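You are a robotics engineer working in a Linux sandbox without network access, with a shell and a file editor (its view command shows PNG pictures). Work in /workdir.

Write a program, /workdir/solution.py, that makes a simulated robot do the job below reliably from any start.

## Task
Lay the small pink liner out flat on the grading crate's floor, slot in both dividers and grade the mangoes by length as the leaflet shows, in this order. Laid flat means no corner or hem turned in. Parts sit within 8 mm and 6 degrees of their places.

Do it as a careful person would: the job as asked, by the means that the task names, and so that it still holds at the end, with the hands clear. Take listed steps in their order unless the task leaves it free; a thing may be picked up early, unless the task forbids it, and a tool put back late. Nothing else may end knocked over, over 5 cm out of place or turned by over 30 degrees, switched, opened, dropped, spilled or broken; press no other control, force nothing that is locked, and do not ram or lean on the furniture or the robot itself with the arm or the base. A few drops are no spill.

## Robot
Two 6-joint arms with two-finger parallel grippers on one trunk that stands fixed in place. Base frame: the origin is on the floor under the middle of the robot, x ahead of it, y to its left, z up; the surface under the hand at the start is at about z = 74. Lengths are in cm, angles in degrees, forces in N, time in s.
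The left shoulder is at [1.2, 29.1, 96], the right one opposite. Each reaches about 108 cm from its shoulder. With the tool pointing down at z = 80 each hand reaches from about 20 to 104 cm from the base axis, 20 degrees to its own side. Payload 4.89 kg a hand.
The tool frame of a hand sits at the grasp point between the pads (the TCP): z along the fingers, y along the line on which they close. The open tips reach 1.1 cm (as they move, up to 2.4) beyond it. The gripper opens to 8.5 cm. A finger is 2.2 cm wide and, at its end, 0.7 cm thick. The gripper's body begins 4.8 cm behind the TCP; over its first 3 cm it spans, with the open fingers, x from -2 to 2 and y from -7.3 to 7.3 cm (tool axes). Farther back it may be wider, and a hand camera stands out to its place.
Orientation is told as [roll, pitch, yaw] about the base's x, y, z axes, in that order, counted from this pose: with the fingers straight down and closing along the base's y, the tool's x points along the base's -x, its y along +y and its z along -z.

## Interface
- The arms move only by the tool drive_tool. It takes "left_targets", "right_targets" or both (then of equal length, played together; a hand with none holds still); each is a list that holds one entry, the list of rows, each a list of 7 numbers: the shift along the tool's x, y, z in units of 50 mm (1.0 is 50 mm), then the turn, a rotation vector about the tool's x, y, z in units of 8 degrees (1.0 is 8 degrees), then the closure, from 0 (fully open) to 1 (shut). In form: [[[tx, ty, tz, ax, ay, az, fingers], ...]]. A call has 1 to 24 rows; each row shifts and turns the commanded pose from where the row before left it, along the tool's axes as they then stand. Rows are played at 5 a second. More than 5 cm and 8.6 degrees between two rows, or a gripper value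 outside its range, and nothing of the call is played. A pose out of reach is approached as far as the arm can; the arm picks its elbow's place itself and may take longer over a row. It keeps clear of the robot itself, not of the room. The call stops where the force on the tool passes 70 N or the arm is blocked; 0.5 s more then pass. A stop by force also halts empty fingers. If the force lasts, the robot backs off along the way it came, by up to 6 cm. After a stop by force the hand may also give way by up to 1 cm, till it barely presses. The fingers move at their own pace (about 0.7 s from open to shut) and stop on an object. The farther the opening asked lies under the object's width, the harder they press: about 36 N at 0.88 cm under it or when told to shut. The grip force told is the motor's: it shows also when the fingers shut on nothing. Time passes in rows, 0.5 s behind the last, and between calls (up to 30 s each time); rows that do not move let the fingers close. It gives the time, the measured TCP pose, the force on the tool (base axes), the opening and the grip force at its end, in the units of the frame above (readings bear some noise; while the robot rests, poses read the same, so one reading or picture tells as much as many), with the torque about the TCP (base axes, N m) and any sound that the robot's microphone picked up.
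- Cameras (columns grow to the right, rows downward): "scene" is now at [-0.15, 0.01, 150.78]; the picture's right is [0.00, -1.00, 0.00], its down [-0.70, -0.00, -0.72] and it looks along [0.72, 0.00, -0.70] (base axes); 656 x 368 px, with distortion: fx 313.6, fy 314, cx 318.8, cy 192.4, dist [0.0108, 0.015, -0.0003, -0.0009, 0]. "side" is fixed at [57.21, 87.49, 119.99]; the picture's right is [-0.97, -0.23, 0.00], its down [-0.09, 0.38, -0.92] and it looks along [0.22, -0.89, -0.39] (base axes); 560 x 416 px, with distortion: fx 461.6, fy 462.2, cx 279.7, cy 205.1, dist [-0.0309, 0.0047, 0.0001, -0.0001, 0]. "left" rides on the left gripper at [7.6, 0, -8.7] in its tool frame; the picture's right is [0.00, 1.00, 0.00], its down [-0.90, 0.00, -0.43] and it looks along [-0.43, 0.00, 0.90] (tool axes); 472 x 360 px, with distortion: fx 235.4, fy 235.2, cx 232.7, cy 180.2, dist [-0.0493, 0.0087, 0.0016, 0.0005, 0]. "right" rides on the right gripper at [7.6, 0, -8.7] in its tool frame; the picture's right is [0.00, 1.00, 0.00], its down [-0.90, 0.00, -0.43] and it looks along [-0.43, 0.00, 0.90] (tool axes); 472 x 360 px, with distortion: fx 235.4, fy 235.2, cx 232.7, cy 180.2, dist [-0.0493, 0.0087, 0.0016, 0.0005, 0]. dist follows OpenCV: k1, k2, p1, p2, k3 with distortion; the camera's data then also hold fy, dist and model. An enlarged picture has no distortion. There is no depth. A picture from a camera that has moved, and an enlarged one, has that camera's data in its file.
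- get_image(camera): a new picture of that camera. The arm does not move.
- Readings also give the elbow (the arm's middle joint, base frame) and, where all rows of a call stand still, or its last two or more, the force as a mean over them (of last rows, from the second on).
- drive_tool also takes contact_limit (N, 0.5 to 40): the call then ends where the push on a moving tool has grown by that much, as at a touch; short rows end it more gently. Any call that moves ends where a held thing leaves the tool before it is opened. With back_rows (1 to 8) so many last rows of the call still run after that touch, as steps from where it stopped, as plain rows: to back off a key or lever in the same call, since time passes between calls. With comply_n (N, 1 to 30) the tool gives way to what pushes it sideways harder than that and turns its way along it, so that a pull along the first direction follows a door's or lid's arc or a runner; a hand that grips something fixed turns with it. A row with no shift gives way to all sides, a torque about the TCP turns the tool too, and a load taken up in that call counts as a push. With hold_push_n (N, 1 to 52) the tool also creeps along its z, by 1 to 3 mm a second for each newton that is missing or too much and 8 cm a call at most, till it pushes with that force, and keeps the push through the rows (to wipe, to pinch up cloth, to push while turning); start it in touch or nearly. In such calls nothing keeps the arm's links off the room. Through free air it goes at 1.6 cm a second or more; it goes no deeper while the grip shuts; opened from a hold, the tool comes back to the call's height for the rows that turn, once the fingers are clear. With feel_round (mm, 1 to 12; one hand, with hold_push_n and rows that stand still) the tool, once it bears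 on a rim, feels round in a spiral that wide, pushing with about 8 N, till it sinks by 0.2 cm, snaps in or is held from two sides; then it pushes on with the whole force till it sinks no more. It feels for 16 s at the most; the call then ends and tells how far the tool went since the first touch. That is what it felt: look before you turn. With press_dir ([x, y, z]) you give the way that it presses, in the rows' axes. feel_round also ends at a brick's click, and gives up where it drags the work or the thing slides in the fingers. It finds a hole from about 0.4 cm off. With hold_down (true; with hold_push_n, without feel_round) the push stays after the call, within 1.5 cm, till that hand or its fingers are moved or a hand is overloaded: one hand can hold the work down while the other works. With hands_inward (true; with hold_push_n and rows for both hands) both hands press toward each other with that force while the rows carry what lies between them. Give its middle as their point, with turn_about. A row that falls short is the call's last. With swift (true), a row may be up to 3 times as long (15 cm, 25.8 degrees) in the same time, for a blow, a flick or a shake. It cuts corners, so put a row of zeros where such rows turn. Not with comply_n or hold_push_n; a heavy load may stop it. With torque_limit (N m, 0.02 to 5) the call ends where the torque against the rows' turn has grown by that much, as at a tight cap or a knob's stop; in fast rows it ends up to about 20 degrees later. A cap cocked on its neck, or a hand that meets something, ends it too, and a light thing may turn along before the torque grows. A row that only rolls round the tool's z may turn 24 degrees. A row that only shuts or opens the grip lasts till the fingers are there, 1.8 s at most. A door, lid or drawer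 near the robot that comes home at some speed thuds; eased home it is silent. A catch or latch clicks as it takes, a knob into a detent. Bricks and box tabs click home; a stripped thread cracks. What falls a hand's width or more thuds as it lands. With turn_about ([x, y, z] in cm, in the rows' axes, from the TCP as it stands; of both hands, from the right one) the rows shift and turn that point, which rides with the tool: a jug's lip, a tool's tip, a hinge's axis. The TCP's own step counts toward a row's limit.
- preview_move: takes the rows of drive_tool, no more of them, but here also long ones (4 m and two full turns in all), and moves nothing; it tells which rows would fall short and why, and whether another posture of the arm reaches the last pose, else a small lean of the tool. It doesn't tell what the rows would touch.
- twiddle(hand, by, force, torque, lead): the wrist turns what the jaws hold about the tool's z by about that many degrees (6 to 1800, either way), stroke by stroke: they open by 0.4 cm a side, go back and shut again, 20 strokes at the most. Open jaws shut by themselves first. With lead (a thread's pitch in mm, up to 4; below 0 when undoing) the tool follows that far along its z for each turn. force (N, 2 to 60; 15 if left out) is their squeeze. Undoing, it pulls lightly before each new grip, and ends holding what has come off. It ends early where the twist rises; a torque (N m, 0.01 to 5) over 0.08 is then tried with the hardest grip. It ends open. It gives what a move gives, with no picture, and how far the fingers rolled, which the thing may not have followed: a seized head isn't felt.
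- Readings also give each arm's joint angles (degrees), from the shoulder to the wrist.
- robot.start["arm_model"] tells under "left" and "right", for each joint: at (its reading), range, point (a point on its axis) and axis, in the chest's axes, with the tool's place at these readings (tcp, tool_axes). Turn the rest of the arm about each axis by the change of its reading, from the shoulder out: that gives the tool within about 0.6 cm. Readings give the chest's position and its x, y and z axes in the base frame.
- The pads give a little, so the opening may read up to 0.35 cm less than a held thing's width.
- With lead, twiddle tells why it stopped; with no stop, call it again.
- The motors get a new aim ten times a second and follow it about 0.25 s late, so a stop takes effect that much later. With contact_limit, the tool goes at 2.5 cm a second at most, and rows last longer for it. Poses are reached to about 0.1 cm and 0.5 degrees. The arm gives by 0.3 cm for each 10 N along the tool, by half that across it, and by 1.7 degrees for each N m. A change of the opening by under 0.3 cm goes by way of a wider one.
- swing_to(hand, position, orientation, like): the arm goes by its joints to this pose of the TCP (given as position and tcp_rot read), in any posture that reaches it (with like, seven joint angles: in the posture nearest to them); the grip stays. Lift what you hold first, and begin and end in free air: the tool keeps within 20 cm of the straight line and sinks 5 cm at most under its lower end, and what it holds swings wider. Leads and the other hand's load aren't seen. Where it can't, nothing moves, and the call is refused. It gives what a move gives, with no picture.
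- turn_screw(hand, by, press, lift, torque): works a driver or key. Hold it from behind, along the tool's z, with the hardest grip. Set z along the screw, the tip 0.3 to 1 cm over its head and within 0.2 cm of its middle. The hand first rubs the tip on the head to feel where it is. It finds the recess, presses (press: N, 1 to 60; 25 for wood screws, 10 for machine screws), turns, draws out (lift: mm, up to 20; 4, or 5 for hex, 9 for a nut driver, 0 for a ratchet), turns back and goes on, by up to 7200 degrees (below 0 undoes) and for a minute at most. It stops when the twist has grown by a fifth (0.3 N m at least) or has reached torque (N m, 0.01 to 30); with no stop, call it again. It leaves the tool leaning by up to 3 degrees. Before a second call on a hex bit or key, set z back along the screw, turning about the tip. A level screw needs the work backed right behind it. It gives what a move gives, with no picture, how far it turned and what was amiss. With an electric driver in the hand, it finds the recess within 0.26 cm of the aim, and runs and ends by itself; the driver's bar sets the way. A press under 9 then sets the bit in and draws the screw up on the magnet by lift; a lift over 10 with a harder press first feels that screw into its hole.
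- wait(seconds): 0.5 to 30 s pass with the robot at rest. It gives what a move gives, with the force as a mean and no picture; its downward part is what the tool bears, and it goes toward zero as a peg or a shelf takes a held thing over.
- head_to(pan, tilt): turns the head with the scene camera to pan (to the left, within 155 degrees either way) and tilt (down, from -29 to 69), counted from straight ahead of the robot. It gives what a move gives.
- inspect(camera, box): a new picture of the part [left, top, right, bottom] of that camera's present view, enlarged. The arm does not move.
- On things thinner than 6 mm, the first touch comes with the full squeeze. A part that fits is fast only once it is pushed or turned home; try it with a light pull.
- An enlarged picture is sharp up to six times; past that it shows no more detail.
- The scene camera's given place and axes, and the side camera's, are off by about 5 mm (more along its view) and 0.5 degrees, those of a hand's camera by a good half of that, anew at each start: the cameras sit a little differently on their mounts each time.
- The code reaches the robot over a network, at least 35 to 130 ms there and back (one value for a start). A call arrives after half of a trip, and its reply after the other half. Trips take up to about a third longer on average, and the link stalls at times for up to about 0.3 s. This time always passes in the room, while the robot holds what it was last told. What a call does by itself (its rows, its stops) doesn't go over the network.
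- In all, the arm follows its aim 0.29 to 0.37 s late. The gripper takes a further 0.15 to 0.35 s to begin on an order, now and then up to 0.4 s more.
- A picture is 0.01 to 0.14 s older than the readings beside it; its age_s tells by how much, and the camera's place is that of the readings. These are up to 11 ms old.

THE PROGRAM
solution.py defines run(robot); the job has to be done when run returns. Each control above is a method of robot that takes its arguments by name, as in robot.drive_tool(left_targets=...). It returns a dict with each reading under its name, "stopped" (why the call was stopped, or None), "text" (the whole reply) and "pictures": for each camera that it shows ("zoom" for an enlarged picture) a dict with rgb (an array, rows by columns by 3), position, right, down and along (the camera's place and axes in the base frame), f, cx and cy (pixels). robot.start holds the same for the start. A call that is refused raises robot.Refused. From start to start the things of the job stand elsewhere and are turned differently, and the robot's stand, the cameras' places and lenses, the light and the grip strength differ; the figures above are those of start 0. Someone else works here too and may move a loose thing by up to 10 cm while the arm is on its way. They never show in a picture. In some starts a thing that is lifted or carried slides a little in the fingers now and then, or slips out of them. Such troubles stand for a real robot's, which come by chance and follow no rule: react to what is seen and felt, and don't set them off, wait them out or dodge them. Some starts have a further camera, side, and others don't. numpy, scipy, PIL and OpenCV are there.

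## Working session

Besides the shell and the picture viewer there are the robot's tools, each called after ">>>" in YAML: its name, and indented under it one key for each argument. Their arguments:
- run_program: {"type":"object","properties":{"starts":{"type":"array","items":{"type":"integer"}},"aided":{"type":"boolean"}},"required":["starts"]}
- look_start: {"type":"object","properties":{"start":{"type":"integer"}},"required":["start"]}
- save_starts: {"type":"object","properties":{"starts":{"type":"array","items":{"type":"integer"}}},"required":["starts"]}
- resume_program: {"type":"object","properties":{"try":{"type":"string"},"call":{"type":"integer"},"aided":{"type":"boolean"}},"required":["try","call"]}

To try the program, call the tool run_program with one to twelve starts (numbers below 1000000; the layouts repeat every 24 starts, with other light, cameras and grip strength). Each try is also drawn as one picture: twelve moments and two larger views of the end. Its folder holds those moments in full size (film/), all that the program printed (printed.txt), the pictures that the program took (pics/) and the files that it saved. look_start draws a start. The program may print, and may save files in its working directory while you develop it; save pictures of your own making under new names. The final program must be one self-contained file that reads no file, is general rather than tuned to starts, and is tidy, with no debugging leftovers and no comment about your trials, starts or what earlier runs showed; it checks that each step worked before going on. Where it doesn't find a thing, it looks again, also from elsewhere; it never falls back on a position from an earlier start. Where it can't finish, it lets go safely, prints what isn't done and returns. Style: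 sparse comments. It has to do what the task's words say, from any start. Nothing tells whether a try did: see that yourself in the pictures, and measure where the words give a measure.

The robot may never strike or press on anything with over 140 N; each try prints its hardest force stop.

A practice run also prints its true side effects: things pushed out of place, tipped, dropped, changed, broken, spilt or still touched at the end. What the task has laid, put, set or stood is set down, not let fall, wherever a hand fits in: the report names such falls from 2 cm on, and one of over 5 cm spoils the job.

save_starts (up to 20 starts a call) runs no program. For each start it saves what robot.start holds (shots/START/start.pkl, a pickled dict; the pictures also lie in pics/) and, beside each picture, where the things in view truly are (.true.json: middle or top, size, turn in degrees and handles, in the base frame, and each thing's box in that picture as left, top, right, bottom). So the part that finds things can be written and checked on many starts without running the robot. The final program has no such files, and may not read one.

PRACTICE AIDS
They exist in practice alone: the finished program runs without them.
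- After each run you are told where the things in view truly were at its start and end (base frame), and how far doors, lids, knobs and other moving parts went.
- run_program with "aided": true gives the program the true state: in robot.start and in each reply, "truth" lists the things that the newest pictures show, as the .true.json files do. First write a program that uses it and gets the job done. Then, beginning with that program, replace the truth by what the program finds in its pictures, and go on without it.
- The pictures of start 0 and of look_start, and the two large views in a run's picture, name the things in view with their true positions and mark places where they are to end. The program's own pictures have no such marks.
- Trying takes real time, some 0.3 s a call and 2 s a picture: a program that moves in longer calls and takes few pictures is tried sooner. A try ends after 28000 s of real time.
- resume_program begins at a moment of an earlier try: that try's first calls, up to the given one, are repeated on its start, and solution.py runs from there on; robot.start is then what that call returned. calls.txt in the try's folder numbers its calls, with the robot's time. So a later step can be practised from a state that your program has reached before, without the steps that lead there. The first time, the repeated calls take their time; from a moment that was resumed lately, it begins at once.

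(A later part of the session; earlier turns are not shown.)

View /workdir/dev/m.png

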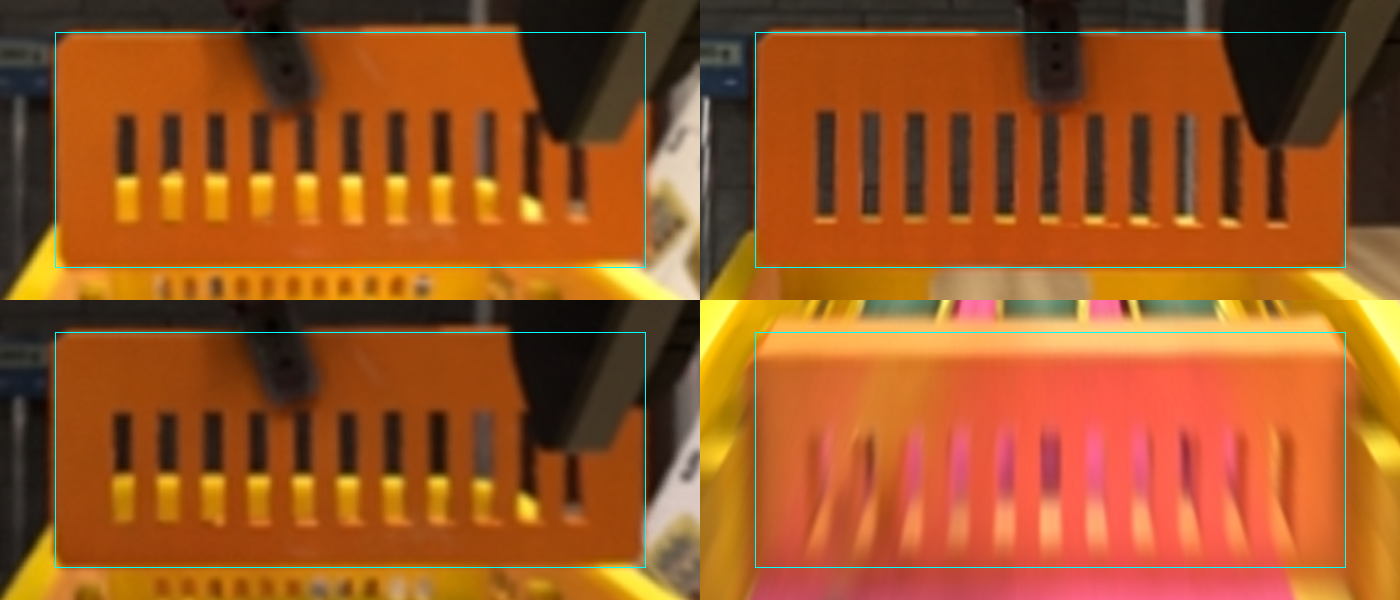

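```bash
cd /workdir; ls; ls dev; wc -l dev/p1.py dev/p2a.py dev/p2b.py dev/p3.py dev/aid.py; cat dev/p1.py
```

```text
dev
pics
runs
shots
solution.py
start0
aid.py
ba.py
base.py
cal0_right.npy
ds.py
e1.py
e2.py
e3.py
exp.py
g.py
g2.py
g3.py
g4.py
lg.py
m.png
m2.png
mg.pkl
mont.py
mounts.pkl
p1.py
p2a.py
p2b.py
p3.py
pr.sh
sheet0.png
sheet1.png
sum.py
t_cal.py
t_crate.py
t_div.py
t_mango.py
t_mango2.py
t_shape.py
tr.py
util.py
vt.py
which.py
  339 dev/p1.py
  172 dev/p2a.py
   49 dev/p2b.py
  316 dev/p3.py
   52 dev/aid.py
  928 total
"""Line the grading crate, slot in its two dividers and grade nine mangoes by length.

Lengths are in cm, angles in degrees; poses are 4x4 matrices in the base frame.
"""
from dataclasses import dataclass
from itertools import product

import cv2
import numpy as np
from scipy.optimize import least_squares
from scipy.spatial.transform import Rotation

TABLE, FLOOR, RIM = 74.0, 74.8, 85.0
LINER = (33.0, 21.0)
DIVIDER = (23.6, 0.4, 9.4)
SLOTS = (-3.85, 7.9)
SEATED = FLOOR + DIVIDER[2] / 2 + 0.05
ROWS = (-7.5, 7.7, 0.1)

FULL_OPENING = 8.54
CAMERA = np.array([7.6, 0.0, -8.7])
DOWN = np.diag([-1.0, 1.0, -1.0])
UP = np.array([0.0, 0.0, 1.0])
SHOULDER = {'left': np.array([6.0, 42.0, 96.0]), 'right': np.array([6.0, -42.0, 96.0])}
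REST = {'left': (58.0, 42.0, 105.0), 'right': (52.0, -48.0, 105.0)}
CLEAR = RIM + 7.0


@dataclass(frozen=True)
class Grade:
    name: str
    length: float
    width: float
    height: float
    middle: float
    bay: float


GRADES = (Grade('long', 12.2, 5.8, 5.3, 2.5, -10.85),
          Grade('medium', 10.2, 5.3, 4.9, 2.3, 2.0),
          Grade('short', 8.3, 4.8, 4.5, 2.1, 12.9))


@dataclass(eq=False)
class Mango:
    grade: Grade
    pose: np.ndarray


class Trouble(Exception):
    """A step cannot be finished."""


# ---------------------------------------------------------------- geometry

def turned(axes, angles):
    return Rotation.from_euler(axes, angles, degrees=True).as_matrix()


def frame(position=(0, 0, 0), rotation=np.eye(3)):
    pose = np.eye(4)
    pose[:3, :3], pose[:3, 3] = rotation, position
    return pose


def level(x=0.0, y=0.0, z=0.0, yaw=0.0):
    return frame((x, y, z), turned('z', yaw))


def tool(position, roll=0.0, pitch=0.0, yaw=0.0):
    return frame(position, turned('xyz', (roll, pitch, yaw)) @ DOWN)


def shifted(pose, by):
    return frame(pose[:3, 3] + by, pose[:3, :3])


def at_height(pose, z):
    return shifted(pose, (z - pose[2, 3]) * UP)


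def place(pose, points):
    return np.asarray(points) @ pose[:3, :3].T + pose[:3, 3]


def local(pose, points):
    return (np.asarray(points) - pose[:3, 3]) @ pose[:3, :3]


def wrap(angle, period=360.0):
    return (angle + period / 2) % period - period / 2


def yaw_of(pose):
    return np.degrees(np.arctan2(pose[1, 0], pose[0, 0]))


def apart(a, b, period=360.0):
    """Horizontal distance and difference in yaw between two poses."""
    return np.hypot(*(a[:2, 3] - b[:2, 3])), abs(wrap(yaw_of(a) - yaw_of(b), period))


def unit(v):
    return v / np.linalg.norm(v, axis=-1, keepdims=True)


def box(length, width, height=0.0):
    return np.array(list(product((-0.5, 0.5), repeat=3))) * (length, width, height)


# ---------------------------------------------------------------- reach and clearance

def arm_state(hand, poses):
    """Shoulder-to-wrist distance, heading of the arm and angle of the last joint."""
    axis = poses[..., :3, 2]
    wrist = poses[..., :3, 3] - 24.21 * axis - SHOULDER[hand]
    offset = np.arcsin(np.minimum(1.0, 13.35 / np.hypot(wrist[..., 0], wrist[..., 1])))
    heading = np.arctan2(wrist[..., 1], wrist[..., 0]) + np.sign(SHOULDER[hand][1]) * offset
    cos, sin = np.cos(heading), np.sin(heading)
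    link = unit(np.cross(axis, np.stack([-sin, cos, 0 * sin], -1)))
    joint = wrist - 10.0 * link
    span = np.hypot(joint[..., 0] * cos + joint[..., 1] * sin, joint[..., 2])
    last = np.arctan2(-(poses[..., :3, 1] * link).sum(-1), -(poses[..., :3, 0] * link).sum(-1))
    return span, np.degrees(heading), np.degrees(last)


def reachable(hand, poses):
    span, _, last = arm_state(hand, poses)
    return (span < 80.6) & (np.abs(last) < 170)


def leaning(position, lean, twist):
    """Tool pose turned about the vertical and then leant over by a horizontal rotation vector."""
    return frame(position, Rotation.from_rotvec((*lean, 0), degrees=True).as_matrix() @ turned('z', twist) @ DOWN)


def unwound(hand, pose):
    """Position, lean and twist of a tool pose, the twist within the wrist's own range."""
    lean = np.cross(pose[:3, 2], UP)[:2]
    lean = lean * np.degrees(np.arccos(min(1.0, -pose[2, 2]))) / max(np.linalg.norm(lean), 1e-9)
    twist = yaw_of(DOWN @ leaning((0, 0, 0), lean, 0)[:3, :3].T @ pose[:3, :3] @ DOWN)
    _, heading, last = arm_state(hand, pose)
    return np.r_[pose[:3, 3], lean, heading + last + wrap(twist - heading - last)]


def fingertip(opening):
    """How far the fingers reach beyond the tool point."""
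    return np.sqrt(5.75 ** 2 - (opening / 2 - 0.57) ** 2) - 3.3


def finger_outline(opening):
    """Half depth, y and z along the outside of a finger, from its tip to its knuckle."""
    pad, tip, shut = opening / 2, fingertip(opening), 1 - opening / FULL_OPENING
    finger = [(1.1, pad + out, tip - up) for out, up in ((0, 0), (0.75, 0), (1.0, 1), (1.3, 2))]
    finger += [(1.5, pad + 2.1, tip - 3.5)]
    joint, knuckle = (1.9, pad + 3.15, tip - 4.8), (1.9, 6.8 - 0.7 * shut ** 2, 2.4 * shut - 9.2)
    return np.vstack([finger, np.linspace(joint, knuckle, 4)])


def hand_points(opening):
    points = [(k * half, side * y, z) for half, y, z in finger_outline(opening)
              for k in (-1, 0, 1) for side in (-1, 1)]
    points += [(3.75 * np.cos(a), 3.75 * np.sin(a), z)
               for a in np.linspace(0, 2 * np.pi, 16, endpoint=False) for z in (-7, -10)]
    points += list(product((-5.9, -4.8, 6.3, 7.4, 8.5, 9.5), (-1.4, 1.4), (-8.4,)))
    points += list(product((-5.9, 9.5), (-1.4, 1.4), (-10, -12)))
    return np.array(points)


def rounded_distance(x, y, half_x, half_y, radius):
    dx, dy = np.abs(x) - half_x + radius, np.abs(y) - half_y + radius
    return np.hypot(np.maximum(dx, 0), np.maximum(dy, 0)) + np.minimum(np.maximum(dx, dy), 0) - radius


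def crate_distance(crate, points):
    x, y, z = np.moveaxis(local(crate, points), -1, 0)
    flare = 0.07 * (np.minimum(z, RIM) - RIM)
    inside = rounded_distance(x, y, 18.4 + flare, 12.7 + flare, 2.9)
    outside = rounded_distance(x, y, 20.2, 14.5, 4.4)
    side, above = np.maximum(-inside, outside), z - RIM
    wall = np.hypot(np.maximum(side, 0), np.maximum(above, 0)) + np.minimum(np.maximum(side, above), 0)
    return np.minimum(wall, np.maximum(outside, z - FLOOR))


def divider_distance(pose, points):
    d = np.abs(local(pose, points)) - np.array(DIVIDER) / 2 - (0, 0.25, 0)
    return np.linalg.norm(np.maximum(d, 0), axis=-1) + np.minimum(d.max(-1), 0)


def mango_distance(mango, points):
    grade = mango.grade
    x, y, z = np.moveaxis(local(mango.pose, points), -1, 0)
    x = np.maximum(np.abs(x) - (grade.length - grade.width) / 2, 0)
    return np.sqrt(x ** 2 + y ** 2 + z ** 2) - grade.width / 2


@dataclass
class Obstacles:
    crate: np.ndarray
    dividers: list
    mangoes: list

    def around(self, pose, radius=19.0):
        return Obstacles(self.crate, [d for d in self.dividers if apart(d, pose)[0] < radius + 10],
                         [m for m in self.mangoes if apart(m.pose, pose)[0] < radius])

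    def distance(self, points):
        found = [points[..., 2] - TABLE, crate_distance(self.crate, points)]
        found += [divider_distance(d, points) for d in self.dividers]
        found += [mango_distance(m, points) for m in self.mangoes]
        return np.min(found, axis=0)


def way_out(poses):
    """Upward direction that keeps the open pads sliding in their own plane."""
    across = poses[..., :3, 1]
    return unit(UP - across[..., 2:] * across)


def clearances(hand, poses, opening, obstacles, top):
    """Least gap around the open hand at each pose and on its way up; -1 where out of reach."""
    raised = poses.copy()
    raised[:, 2, 3] = top
    gaps = np.where(reachable(hand, poses) & reachable(hand, raised), np.inf, -1.0)
    shape, outward = hand_points(opening), way_out(poses)
    for lift, along in ((0, UP), (2, outward), (4.5, outward), (2.5, UP), (5, UP)):
        live = gaps > 0
        if live.any():
            origins = (poses[:, :3, 3] + lift * along)[live]
            points = shape @ poses[live, :3, :3].transpose(0, 2, 1) + origins[:, None]
            gaps[live] = np.minimum(gaps[live], obstacles.distance(points).min(1))
    return gaps


def mango_grasps(grade):
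    """Tool poses in a mango's own frame, with a cost for straying from the plain one."""
    poses, costs = [], []
    tip = fingertip(grade.width - 0.3)
    for flip, roll, pitch, depth in product((0, 180), range(-24, 25, 4), range(-48, 49, 6), (1.1, 0.7)):
        if abs(roll) < 12 or abs(pitch) < 25:
            rotation = turned('yxz', (pitch, roll, flip)) @ DOWN
            poses.append(frame((depth - tip) * rotation[:, 2], rotation))
            costs.append(0.004 * (abs(roll) + abs(pitch)) + 0.15 * (1.1 - depth))
    return np.array(poses), np.array(costs)


def divider_grasps():
    poses, costs = [], []
    for flip, pitch, along in product((0, 180), range(-25, 26, 5), range(-4, 5)):
        poses.append(frame((along, 0, DIVIDER[2] / 2 - 0.4), turned('yz', (pitch, flip)) @ DOWN))
        costs.append(0.006 * abs(pitch) + 0.04 * abs(along))
    return np.array(poses), np.array(costs)


def view_pose(hand, target, distance, yaws):
    """A reachable pose that puts the hand's camera as nearly as may be above the target."""
    back = unit((SHOULDER[hand] - target) * (1, 1, 0))
    for lean, yaw in product(range(0, 52, 3), yaws):
        tipped = Rotation.from_rotvec(lean * np.cross(UP, back), degrees=True).as_matrix()
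        rotation = tipped @ turned('yz', (10, yaw)) @ DOWN
        pose = frame(target + distance * tipped @ UP - rotation @ CAMERA, rotation)
        pose = shifted(pose, max(0.0, CLEAR - 1 - pose[2, 3]) * UP)
        if reachable(hand, pose):
            return pose
    raise Trouble('a place to look from is out of reach')


# ---------------------------------------------------------------- arms

class Arms:
    def __init__(self, robot):
        self.robot, self.state = robot, robot.start
        self.asked = {hand: min(self.width(hand), FULL_OPENING) for hand in SHOULDER}

    def pose(self, hand):
        return tool(self.state[hand + '_position'], *self.state[hand + '_tcp_rot'])

    def width(self, hand):
        return self.state[hand + '_gripper_width']

    def stations(self, hand, way, step, turn):
        here, opening, stations = self.pose(hand), self.asked[hand], []
        for leg in way:
            goal, wanted, least = (*leg, 1)[:3] if isinstance(leg, tuple) else (leg, None, 1)
            goal = here if goal is None else goal
            opening = opening if wanted is None else wanted
            start, end = unwound(hand, here), unwound(hand, goal)
            count = max(least, np.linalg.norm((end - start)[:3]) / step, np.linalg.norm((end - start)[3:]) / turn)
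            stations += [(leaning(v[:3], v[3:5], v[5]), opening)
                         for v in np.linspace(start, end, int(np.ceil(count)) + 1)[1:]]
            here = goal
        return stations

    def move(self, hand, *way, step=4.0, turn=6.5, **limits):
        """Follow poses or (pose, opening[, least rows]); True unless the arm was stopped."""
        stations = self.stations(hand, way, step, turn)
        for first in range(0, len(stations), 24):
            here, rows = self.pose(hand), []
            for pose, opening in stations[first:first + 24]:
                change = np.linalg.inv(here) @ pose
                shift, spin = change[:3, 3], Rotation.from_matrix(change[:3, :3]).as_rotvec(degrees=True)
                if np.linalg.norm(shift) > 4.99 or np.linalg.norm(spin) > 8.5:
                    return False
                rows.append([float(v) for v in (*shift / 5, *spin / 8, np.clip(1 - opening / FULL_OPENING, 0, 1))])
                here = pose
            self.state = self.robot.drive_tool(**{hand + '_targets': [rows]}, **limits)
            self.asked[hand] = opening
            if self.state['stopped'] or 'reach' in self.state['text'] or 'body' in self.state['text']: print('  !', self.state['text'][:200].replace('\n', ' '), '| goal', here[:3, 3].round(1))
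            if self.state['stopped']:
                return False
        return True

    def grip(self, hand, opening):
        self.move(hand, (None, opening, 3))
        return self.width(hand)

    def miss(self, hand, goal):
        return np.linalg.norm(self.pose(hand)[:3, 3] - goal[:3, 3])

    def travel(self, hand, goal, opening=None, above=CLEAR, step=4.0):
        """Go up, across and down to a pose; True if it was reached."""
        here = self.pose(hand)
        way = [at_height(here, above)] if here[2, 3] < above - 1.5 else []
        way += [(at_height(goal, max(above, goal[2, 3])), opening), (goal, None, 2)]
        if not self.move(hand, *way, step=step):
            return False
        if self.miss(hand, goal) > 0.3:
            self.move(hand, (goal, None, 2))
        return self.miss(hand, goal) < 1.0

    def touch(self, hand, goal, force, step=0.5):
        """Move toward a pose till something is felt; gives the way that is left."""
        self.move(hand, goal, step=step, contact_limit=force)
        return self.miss(hand, goal)

    def rest(self, hand):
        goal = tool(REST[hand])
        if self.miss(hand, goal) > 1.0:
            self.travel(hand, goal, FULL_OPENING, above=CLEAR + 4)
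```

```bash
cd /workdir; cat dev/p2a.py dev/p2b.py
```

```text
# ---------------------------------------------------------------- pictures

def ramp(values, low, high):
    return np.clip((values - low) / (high - low), 0, 1)


def colour_maps(rgb):
    """How much each pixel looks like each kind of thing, from 0 to 1."""
    r, g, b = np.moveaxis(rgb / (rgb.max(-1, keepdims=True) + 6), -1, 0)
    skin = ramp(g - r, 0.03, 0.22) * ramp(g - b, -0.05, 0.08)
    net = ramp(g - b, 0.25, 0.48) * ramp(g - r, -0.2, -0.08) * (1 - skin)
    return {'crate': ramp(g - b, 0.25, 0.7) * ramp(g - r, 0.25, 0.1),
            'liner': ramp(b - g, -0.1, 0.15) * ramp(r - g, 0.15, 0.5),
            'divider': ramp(r - g, 0.22, 0.45) * ramp(g - b, -0.05, 0.15),
            'net': cv2.morphologyEx(net, cv2.MORPH_CLOSE, np.ones((3, 3))),
            'skin': skin,
            'table': ramp(r - b, 0.15, 0.35),
            'hole': -np.log(np.maximum(2 * rgb[..., 1] - rgb[..., 2], 20))}


class View:
    """An undistorted picture and the pose of its camera."""

    def __init__(self, picture, mount=np.eye(4)):
        self.lens = np.array([[picture['f'], 0, picture['cx']],
                              [0, picture.get('fy', picture['f']), picture['cy']], [0, 0, 1]], float)
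        self.given = frame(picture['position'], np.transpose([picture[k] for k in ('right', 'down', 'along')]))
        self.pose = self.given @ mount
        rgb = cv2.undistort(np.ascontiguousarray(picture['rgb']), self.lens,
                            np.array(picture.get('dist', [0] * 5), float))
        self.maps = colour_maps(cv2.GaussianBlur(rgb.astype(np.float32), (0, 0), 0.6))
        self.maps['seen'] = np.pad(np.ones_like(self.maps['hole'][3:-3, 3:-3]), 3)

    @property
    def eye(self):
        return self.pose[:3, 3]

    def project(self, points):
        ahead = local(self.pose, points) @ self.lens.T
        return (ahead[..., :2] / np.maximum(ahead[..., 2:], 0.5)).astype(np.float32)

    def sample(self, name, points):
        pixels = self.project(points)
        return cv2.remap(self.maps[name], pixels.reshape(len(pixels), -1, 2), None,
                         cv2.INTER_LINEAR).reshape(pixels.shape[:-1])

    def hide(self, points):
        hull = cv2.convexHull(self.project(points).round().astype(np.int32))
        cv2.fillConvexPoly(self.maps['seen'], hull, 0)
        cv2.polylines(self.maps['seen'], [hull], True, 0, 7)

    def hide_hand(self, pose, opening):
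        finger = finger_outline(opening)
        linkage = np.vstack([finger[5:], (1.9, opening / 2 + 0.3, finger[4, 2]), (1.9, 0.8, -8)])
        pad = np.vstack([finger[:5], (1.1, opening / 2, finger[4, 2]), (1.1, *finger[5, 1:])])
        palm = np.array([(1.9, 0, -5.5), (1.9, 3, -5.5), (1.9, 3, -8), (1.9, 0, -8)])
        for side, part in product((-1, 1), (pad, linkage, palm)):
            self.hide(place(pose, np.vstack([part * (k, side, 1) for k in (-1, 1)])))

    def outline(self, points, count):
        """Spots along the silhouette of a convex thing, and the outward direction at each."""
        ring = points[cv2.convexHull(self.project(points), returnPoints=False)[:, 0]]
        sides = np.roll(ring, -1, 0) - ring
        normals = np.cross(sides, unit(ring - self.eye))
        lengths = np.linalg.norm(normals, axis=1)
        shares = np.sqrt(lengths * lengths.mean())
        marks = np.interp((np.arange(count) + 0.5) / count, np.r_[0, np.cumsum(shares)] / shares.sum(),
                          np.arange(len(ring) + 1))
        index = marks.astype(int)
        return ring[index] + (marks - index)[:, None] * sides[index], unit(normals[index])

    def edges(self, name, spots, outward, reach):
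        """Offset of the edge at each spot, how clear the edge is, and whether the spot is in sight."""
        offsets = np.linspace(-1.5, 1.5, 37) * reach
        points = spots[:, None] + offsets[:, None] * outward[:, None]
        profile, seen = self.sample(name, points), self.sample('seen', points) > 0.99
        width = int(np.clip(0.35 / (offsets[1] - offsets[0]), 2, 6))
        kernel = np.r_[np.ones(width), 0, -np.ones(width)][None] / width
        drop = (cv2.filter2D(profile, -1, kernel) * cv2.erode(seen.astype(np.uint8), np.ones(kernel.shape)))[:, 6:-6]
        best = (drop * (1 - 0.4 * (offsets[6:-6] / reach) ** 2)).argmax(1)
        near = np.abs(np.arange(25) - best[:, None]) <= 2
        strength = drop[np.arange(len(spots)), best]
        weights = near * np.maximum(drop - 0.7 * strength[:, None], 1e-6)
        return weights @ offsets[6:-6] / weights.sum(1), strength, seen[:, 12:-12].all(1)


@dataclass
class Fit:
    pose: np.ndarray
    support: float
    in_sight: float


def fit(view, shape, pose, reach=1.5, free=(0, 1, 5)):
    """Move a shape, in the free ones of its six degrees of freedom, onto the edges that a view shows.

    A shape is a list of convex parts: (colour map, points, number of spots on the outline).
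    """
    for span in np.geomspace(reach, 0.45, 6):
        found = []
        for name, points, count in shape:
            spots, outward = view.outline(place(pose, points), count)
            found.append((spots, outward, *view.edges(name, spots, outward, span)))
        spots, outward, offsets, strength, seen = map(np.concatenate, zip(*found))
        normals = outward @ pose[:3, :3]
        slopes = np.c_[normals, np.cross(local(pose, spots), normals) / 10][:, free]
        step, trust = np.zeros(6), ramp(strength, 0.15, 0.5)
        for scale in span * np.array([1.0, 0.6, 0.4, 0.4]):
            weighted = slopes.T * trust / (1 + ((offsets - slopes @ step[free,]) / scale) ** 2) ** 2
            step[free,] = np.linalg.solve(weighted @ slopes + 0.1 * np.eye(len(free)), weighted @ offsets)
        pose = pose @ frame(step[:3], Rotation.from_rotvec(step[3:] / 10).as_matrix())
    pixel = np.linalg.norm(spots - view.eye, axis=1) / view.lens[0, 0]
    agree = trust * np.exp(-((offsets - slopes @ step[free,]) / (0.1 + pixel)) ** 2)
    return Fit(pose, agree[seen].sum() / max(seen.sum(), len(seen) / 3), seen.mean())


def rounded_ring(half_x, half_y, radius, z):
    angles = np.radians(np.add.outer((0, 90, 180, 270), np.linspace(0.1, 89.9, 6)).ravel())
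    ring = np.c_[np.cos(angles), np.sin(angles)]
    return np.c_[radius * ring + np.sign(ring) * (half_x - radius, half_y - radius), np.full(len(ring), z)]


CRATE_SHAPE = [('crate', np.vstack([rounded_ring(20.24, 14.52, 4.45, RIM - 0.2), rounded_ring(20.2, 14.5, 4.4, RIM - 1.8),
                         rounded_ring(18.6, 12.9, 3.1, TABLE)]), 120)]
HOLE_PITCH = np.array([3.497, 2.072, 0.0])
LINER_SHAPE = [('liner', box(*LINER), 100)]
DIVIDER_SHAPE = [('divider', box(*DIVIDER), 80)]

# Rings along a mango: place, sideways offset and radius, as fractions of its size.
MANGO_RINGS = (('net', 48, ((-0.407, -0.067, 0.233), (-0.317, -0.017, 0.392), (-0.1, 0.015, 0.491),
                            (0.123, 0.015, 0.509), (0.294, -0.028, 0.491), (0.361, -0.04, 0.45))),
               ('skin', 10, ((-0.467, -0.11, 0.075), (-0.417, -0.079, 0.2))),
               ('skin', 16, ((0.367, -0.056, 0.347), (0.428, -0.066, 0.252), (0.48, -0.099, 0.073))))


def mango_shape(grade, side=1):
    angles = np.linspace(0, 2 * np.pi, 16, endpoint=False)
    size, shape = (grade.length, side * grade.width, grade.height), []
    for name, count, rings in MANGO_RINGS:
        x, y, radius = np.transpose(rings)[..., None]
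        x = x + 0.06 * (side < 0) * (np.abs(np.abs(x) - 0.385) < 0.035)
        across, up = radius * np.cos(angles), radius * np.sin(angles)
        points = np.stack([x + 0.035 * across - 0.14 * x * up, y + across, 0.05 + up], -1)
        shape.append((name, points.reshape(-1, 3) * size, count))
    return shape


def patches(view, names, z, length, width, limit):
    """Poses, best first, where a rectangle at that height stands out in the named colours."""
    x, y = np.meshgrid(np.arange(40, 135, 0.5), np.arange(-90, 80, 0.5))
    points = np.stack([x, y, np.full_like(x, z)], -1)
    plan = sum(view.sample(name, points) for name in names) * view.sample('seen', points)
    u, v = np.meshgrid(*[np.arange(-int(length * 1.3 + 6), int(length * 1.3 + 6) + 1) / 2] * 2)
    yaws, scores = np.arange(0, 180, 5 if length > 15 else 15), []
    for cos, sin in zip(np.cos(np.radians(yaws)), np.sin(np.radians(yaws))):
        gap = rounded_distance(u * cos + v * sin, v * cos - u * sin, length / 2, width / 2, 0)
        inside, around = ramp(gap, 0.25, -0.25), ramp(np.abs(gap - 1.7), 1.0, 0.5)
        scores.append(cv2.filter2D(plan, -1, inside / inside.sum() - around / around.sum(),
                                   borderType=cv2.BORDER_CONSTANT))
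    best, found = np.max(scores, 0), []
    while len(found) < limit and best.max() > 0.25:
        peak = np.unravel_index(best.argmax(), best.shape)
        found.append(level(x[peak], y[peak], z, yaws[np.argmax([score[peak] for score in scores])]))
        along, across, _ = np.moveaxis(np.abs(local(found[-1], points)), -1, 0)
        best[(along < 0.7 * length) & (across < 0.5 * width + 2)] = 0
    return found


def best_fit(view, shape, guesses, **options):
    return max((fit(view, shape, guess, **options) for guess in guesses), key=lambda found: found.support)


def floor_holes(view, crate, reach):
    """The holes in the crate's floor that a view shows, and the pixels at their middles."""
    cells = np.array(list(product(range(-5, 6), range(-5, 6), [0])))
    inner = np.abs(cells).max(1) < 5
    grid = cells * HOLE_PITCH + (FLOOR + 0.1) * UP
    cross = grid[:, None] + np.array([(0, 0, 0), (0, 0.5, 0), (0, -0.5, 0), (0.5, 0, 0), (-0.5, 0, 0)]) * HOLE_PITCH

    def match(pose):
        points = place(pose, cross)
        contrast = view.sample('hole', points) @ (1, -0.25, -0.25, -0.25, -0.25)
        return ((np.clip(contrast, 0, 0.3) - 0.1) * view.sample('seen', points).min(1)) @ (2 * inner - 1)

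    for shifts, turns in ((np.arange(-reach, reach + 0.1, 0.5), (-3, 0, 3)), ((-0.3, 0, 0.3), (-1.5, -0.7, 0, 0.7, 1.5))):
        crate = max((crate @ level(x, y, 0, yaw) for x, y, yaw in product(shifts, shifts, turns)), key=match)
    patch = np.array(list(product(np.linspace(-1.5, 1.5, 25), np.linspace(-0.9, 0.9, 19), [0])))
    middles = holes = grid[inner]
    for _ in range(3):
        points = place(crate, middles[:, None] + patch)
        values = view.sample('hole', points)
        low, high = np.percentile(values, (25, 92), axis=1, keepdims=True)
        weights = ramp((values - low) / (high - low + 1e-3), 0.3, 0.7) + 1e-6
        middles = middles + weights @ patch / weights.sum(1, keepdims=True)
    good = (view.sample('seen', points).min(1) > 0.99) & ((high - low)[:, 0] > 0.12)
    good &= np.linalg.norm(middles - holes, axis=1) < 0.7
    return crate, holes[good], view.project(place(crate, middles[good]))


def calibrate(views, crate):
    """Crate pose and each hand camera's error of mounting, from (hand, view) pairs over the empty crate."""
    crate = floor_holes(views[0][1], crate, 3.0)[0]
    found = [floor_holes(view, crate, 1.5)[1:] for _, view in views]

    def unpack(values):
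        mounts = {hand: frame(v[:3], Rotation.from_rotvec(v[3:], degrees=True).as_matrix())
                  for hand, v in zip(SHOULDER, values[3:].reshape(2, 6))}
        return crate @ level(values[0], values[1], 0, values[2]), mounts

    def errors(values):
        pose, mounts = unpack(values)
        parts = [values[3:] / 0.35]
        for (hand, view), (holes, pixels) in zip(views, found):
            ahead = local(view.given @ mounts[hand], place(pose, holes)) @ view.lens.T
            parts.append(0.25 * np.arcsinh((ahead[:, :2] / ahead[:, 2:] - pixels).ravel() / 0.3))
        return np.concatenate(parts)

    result = least_squares(errors, np.zeros(15))
    return (*unpack(result.x), [len(h) for h, _ in found], np.median(np.abs(result.fun)) * 1.2, result.x)
```

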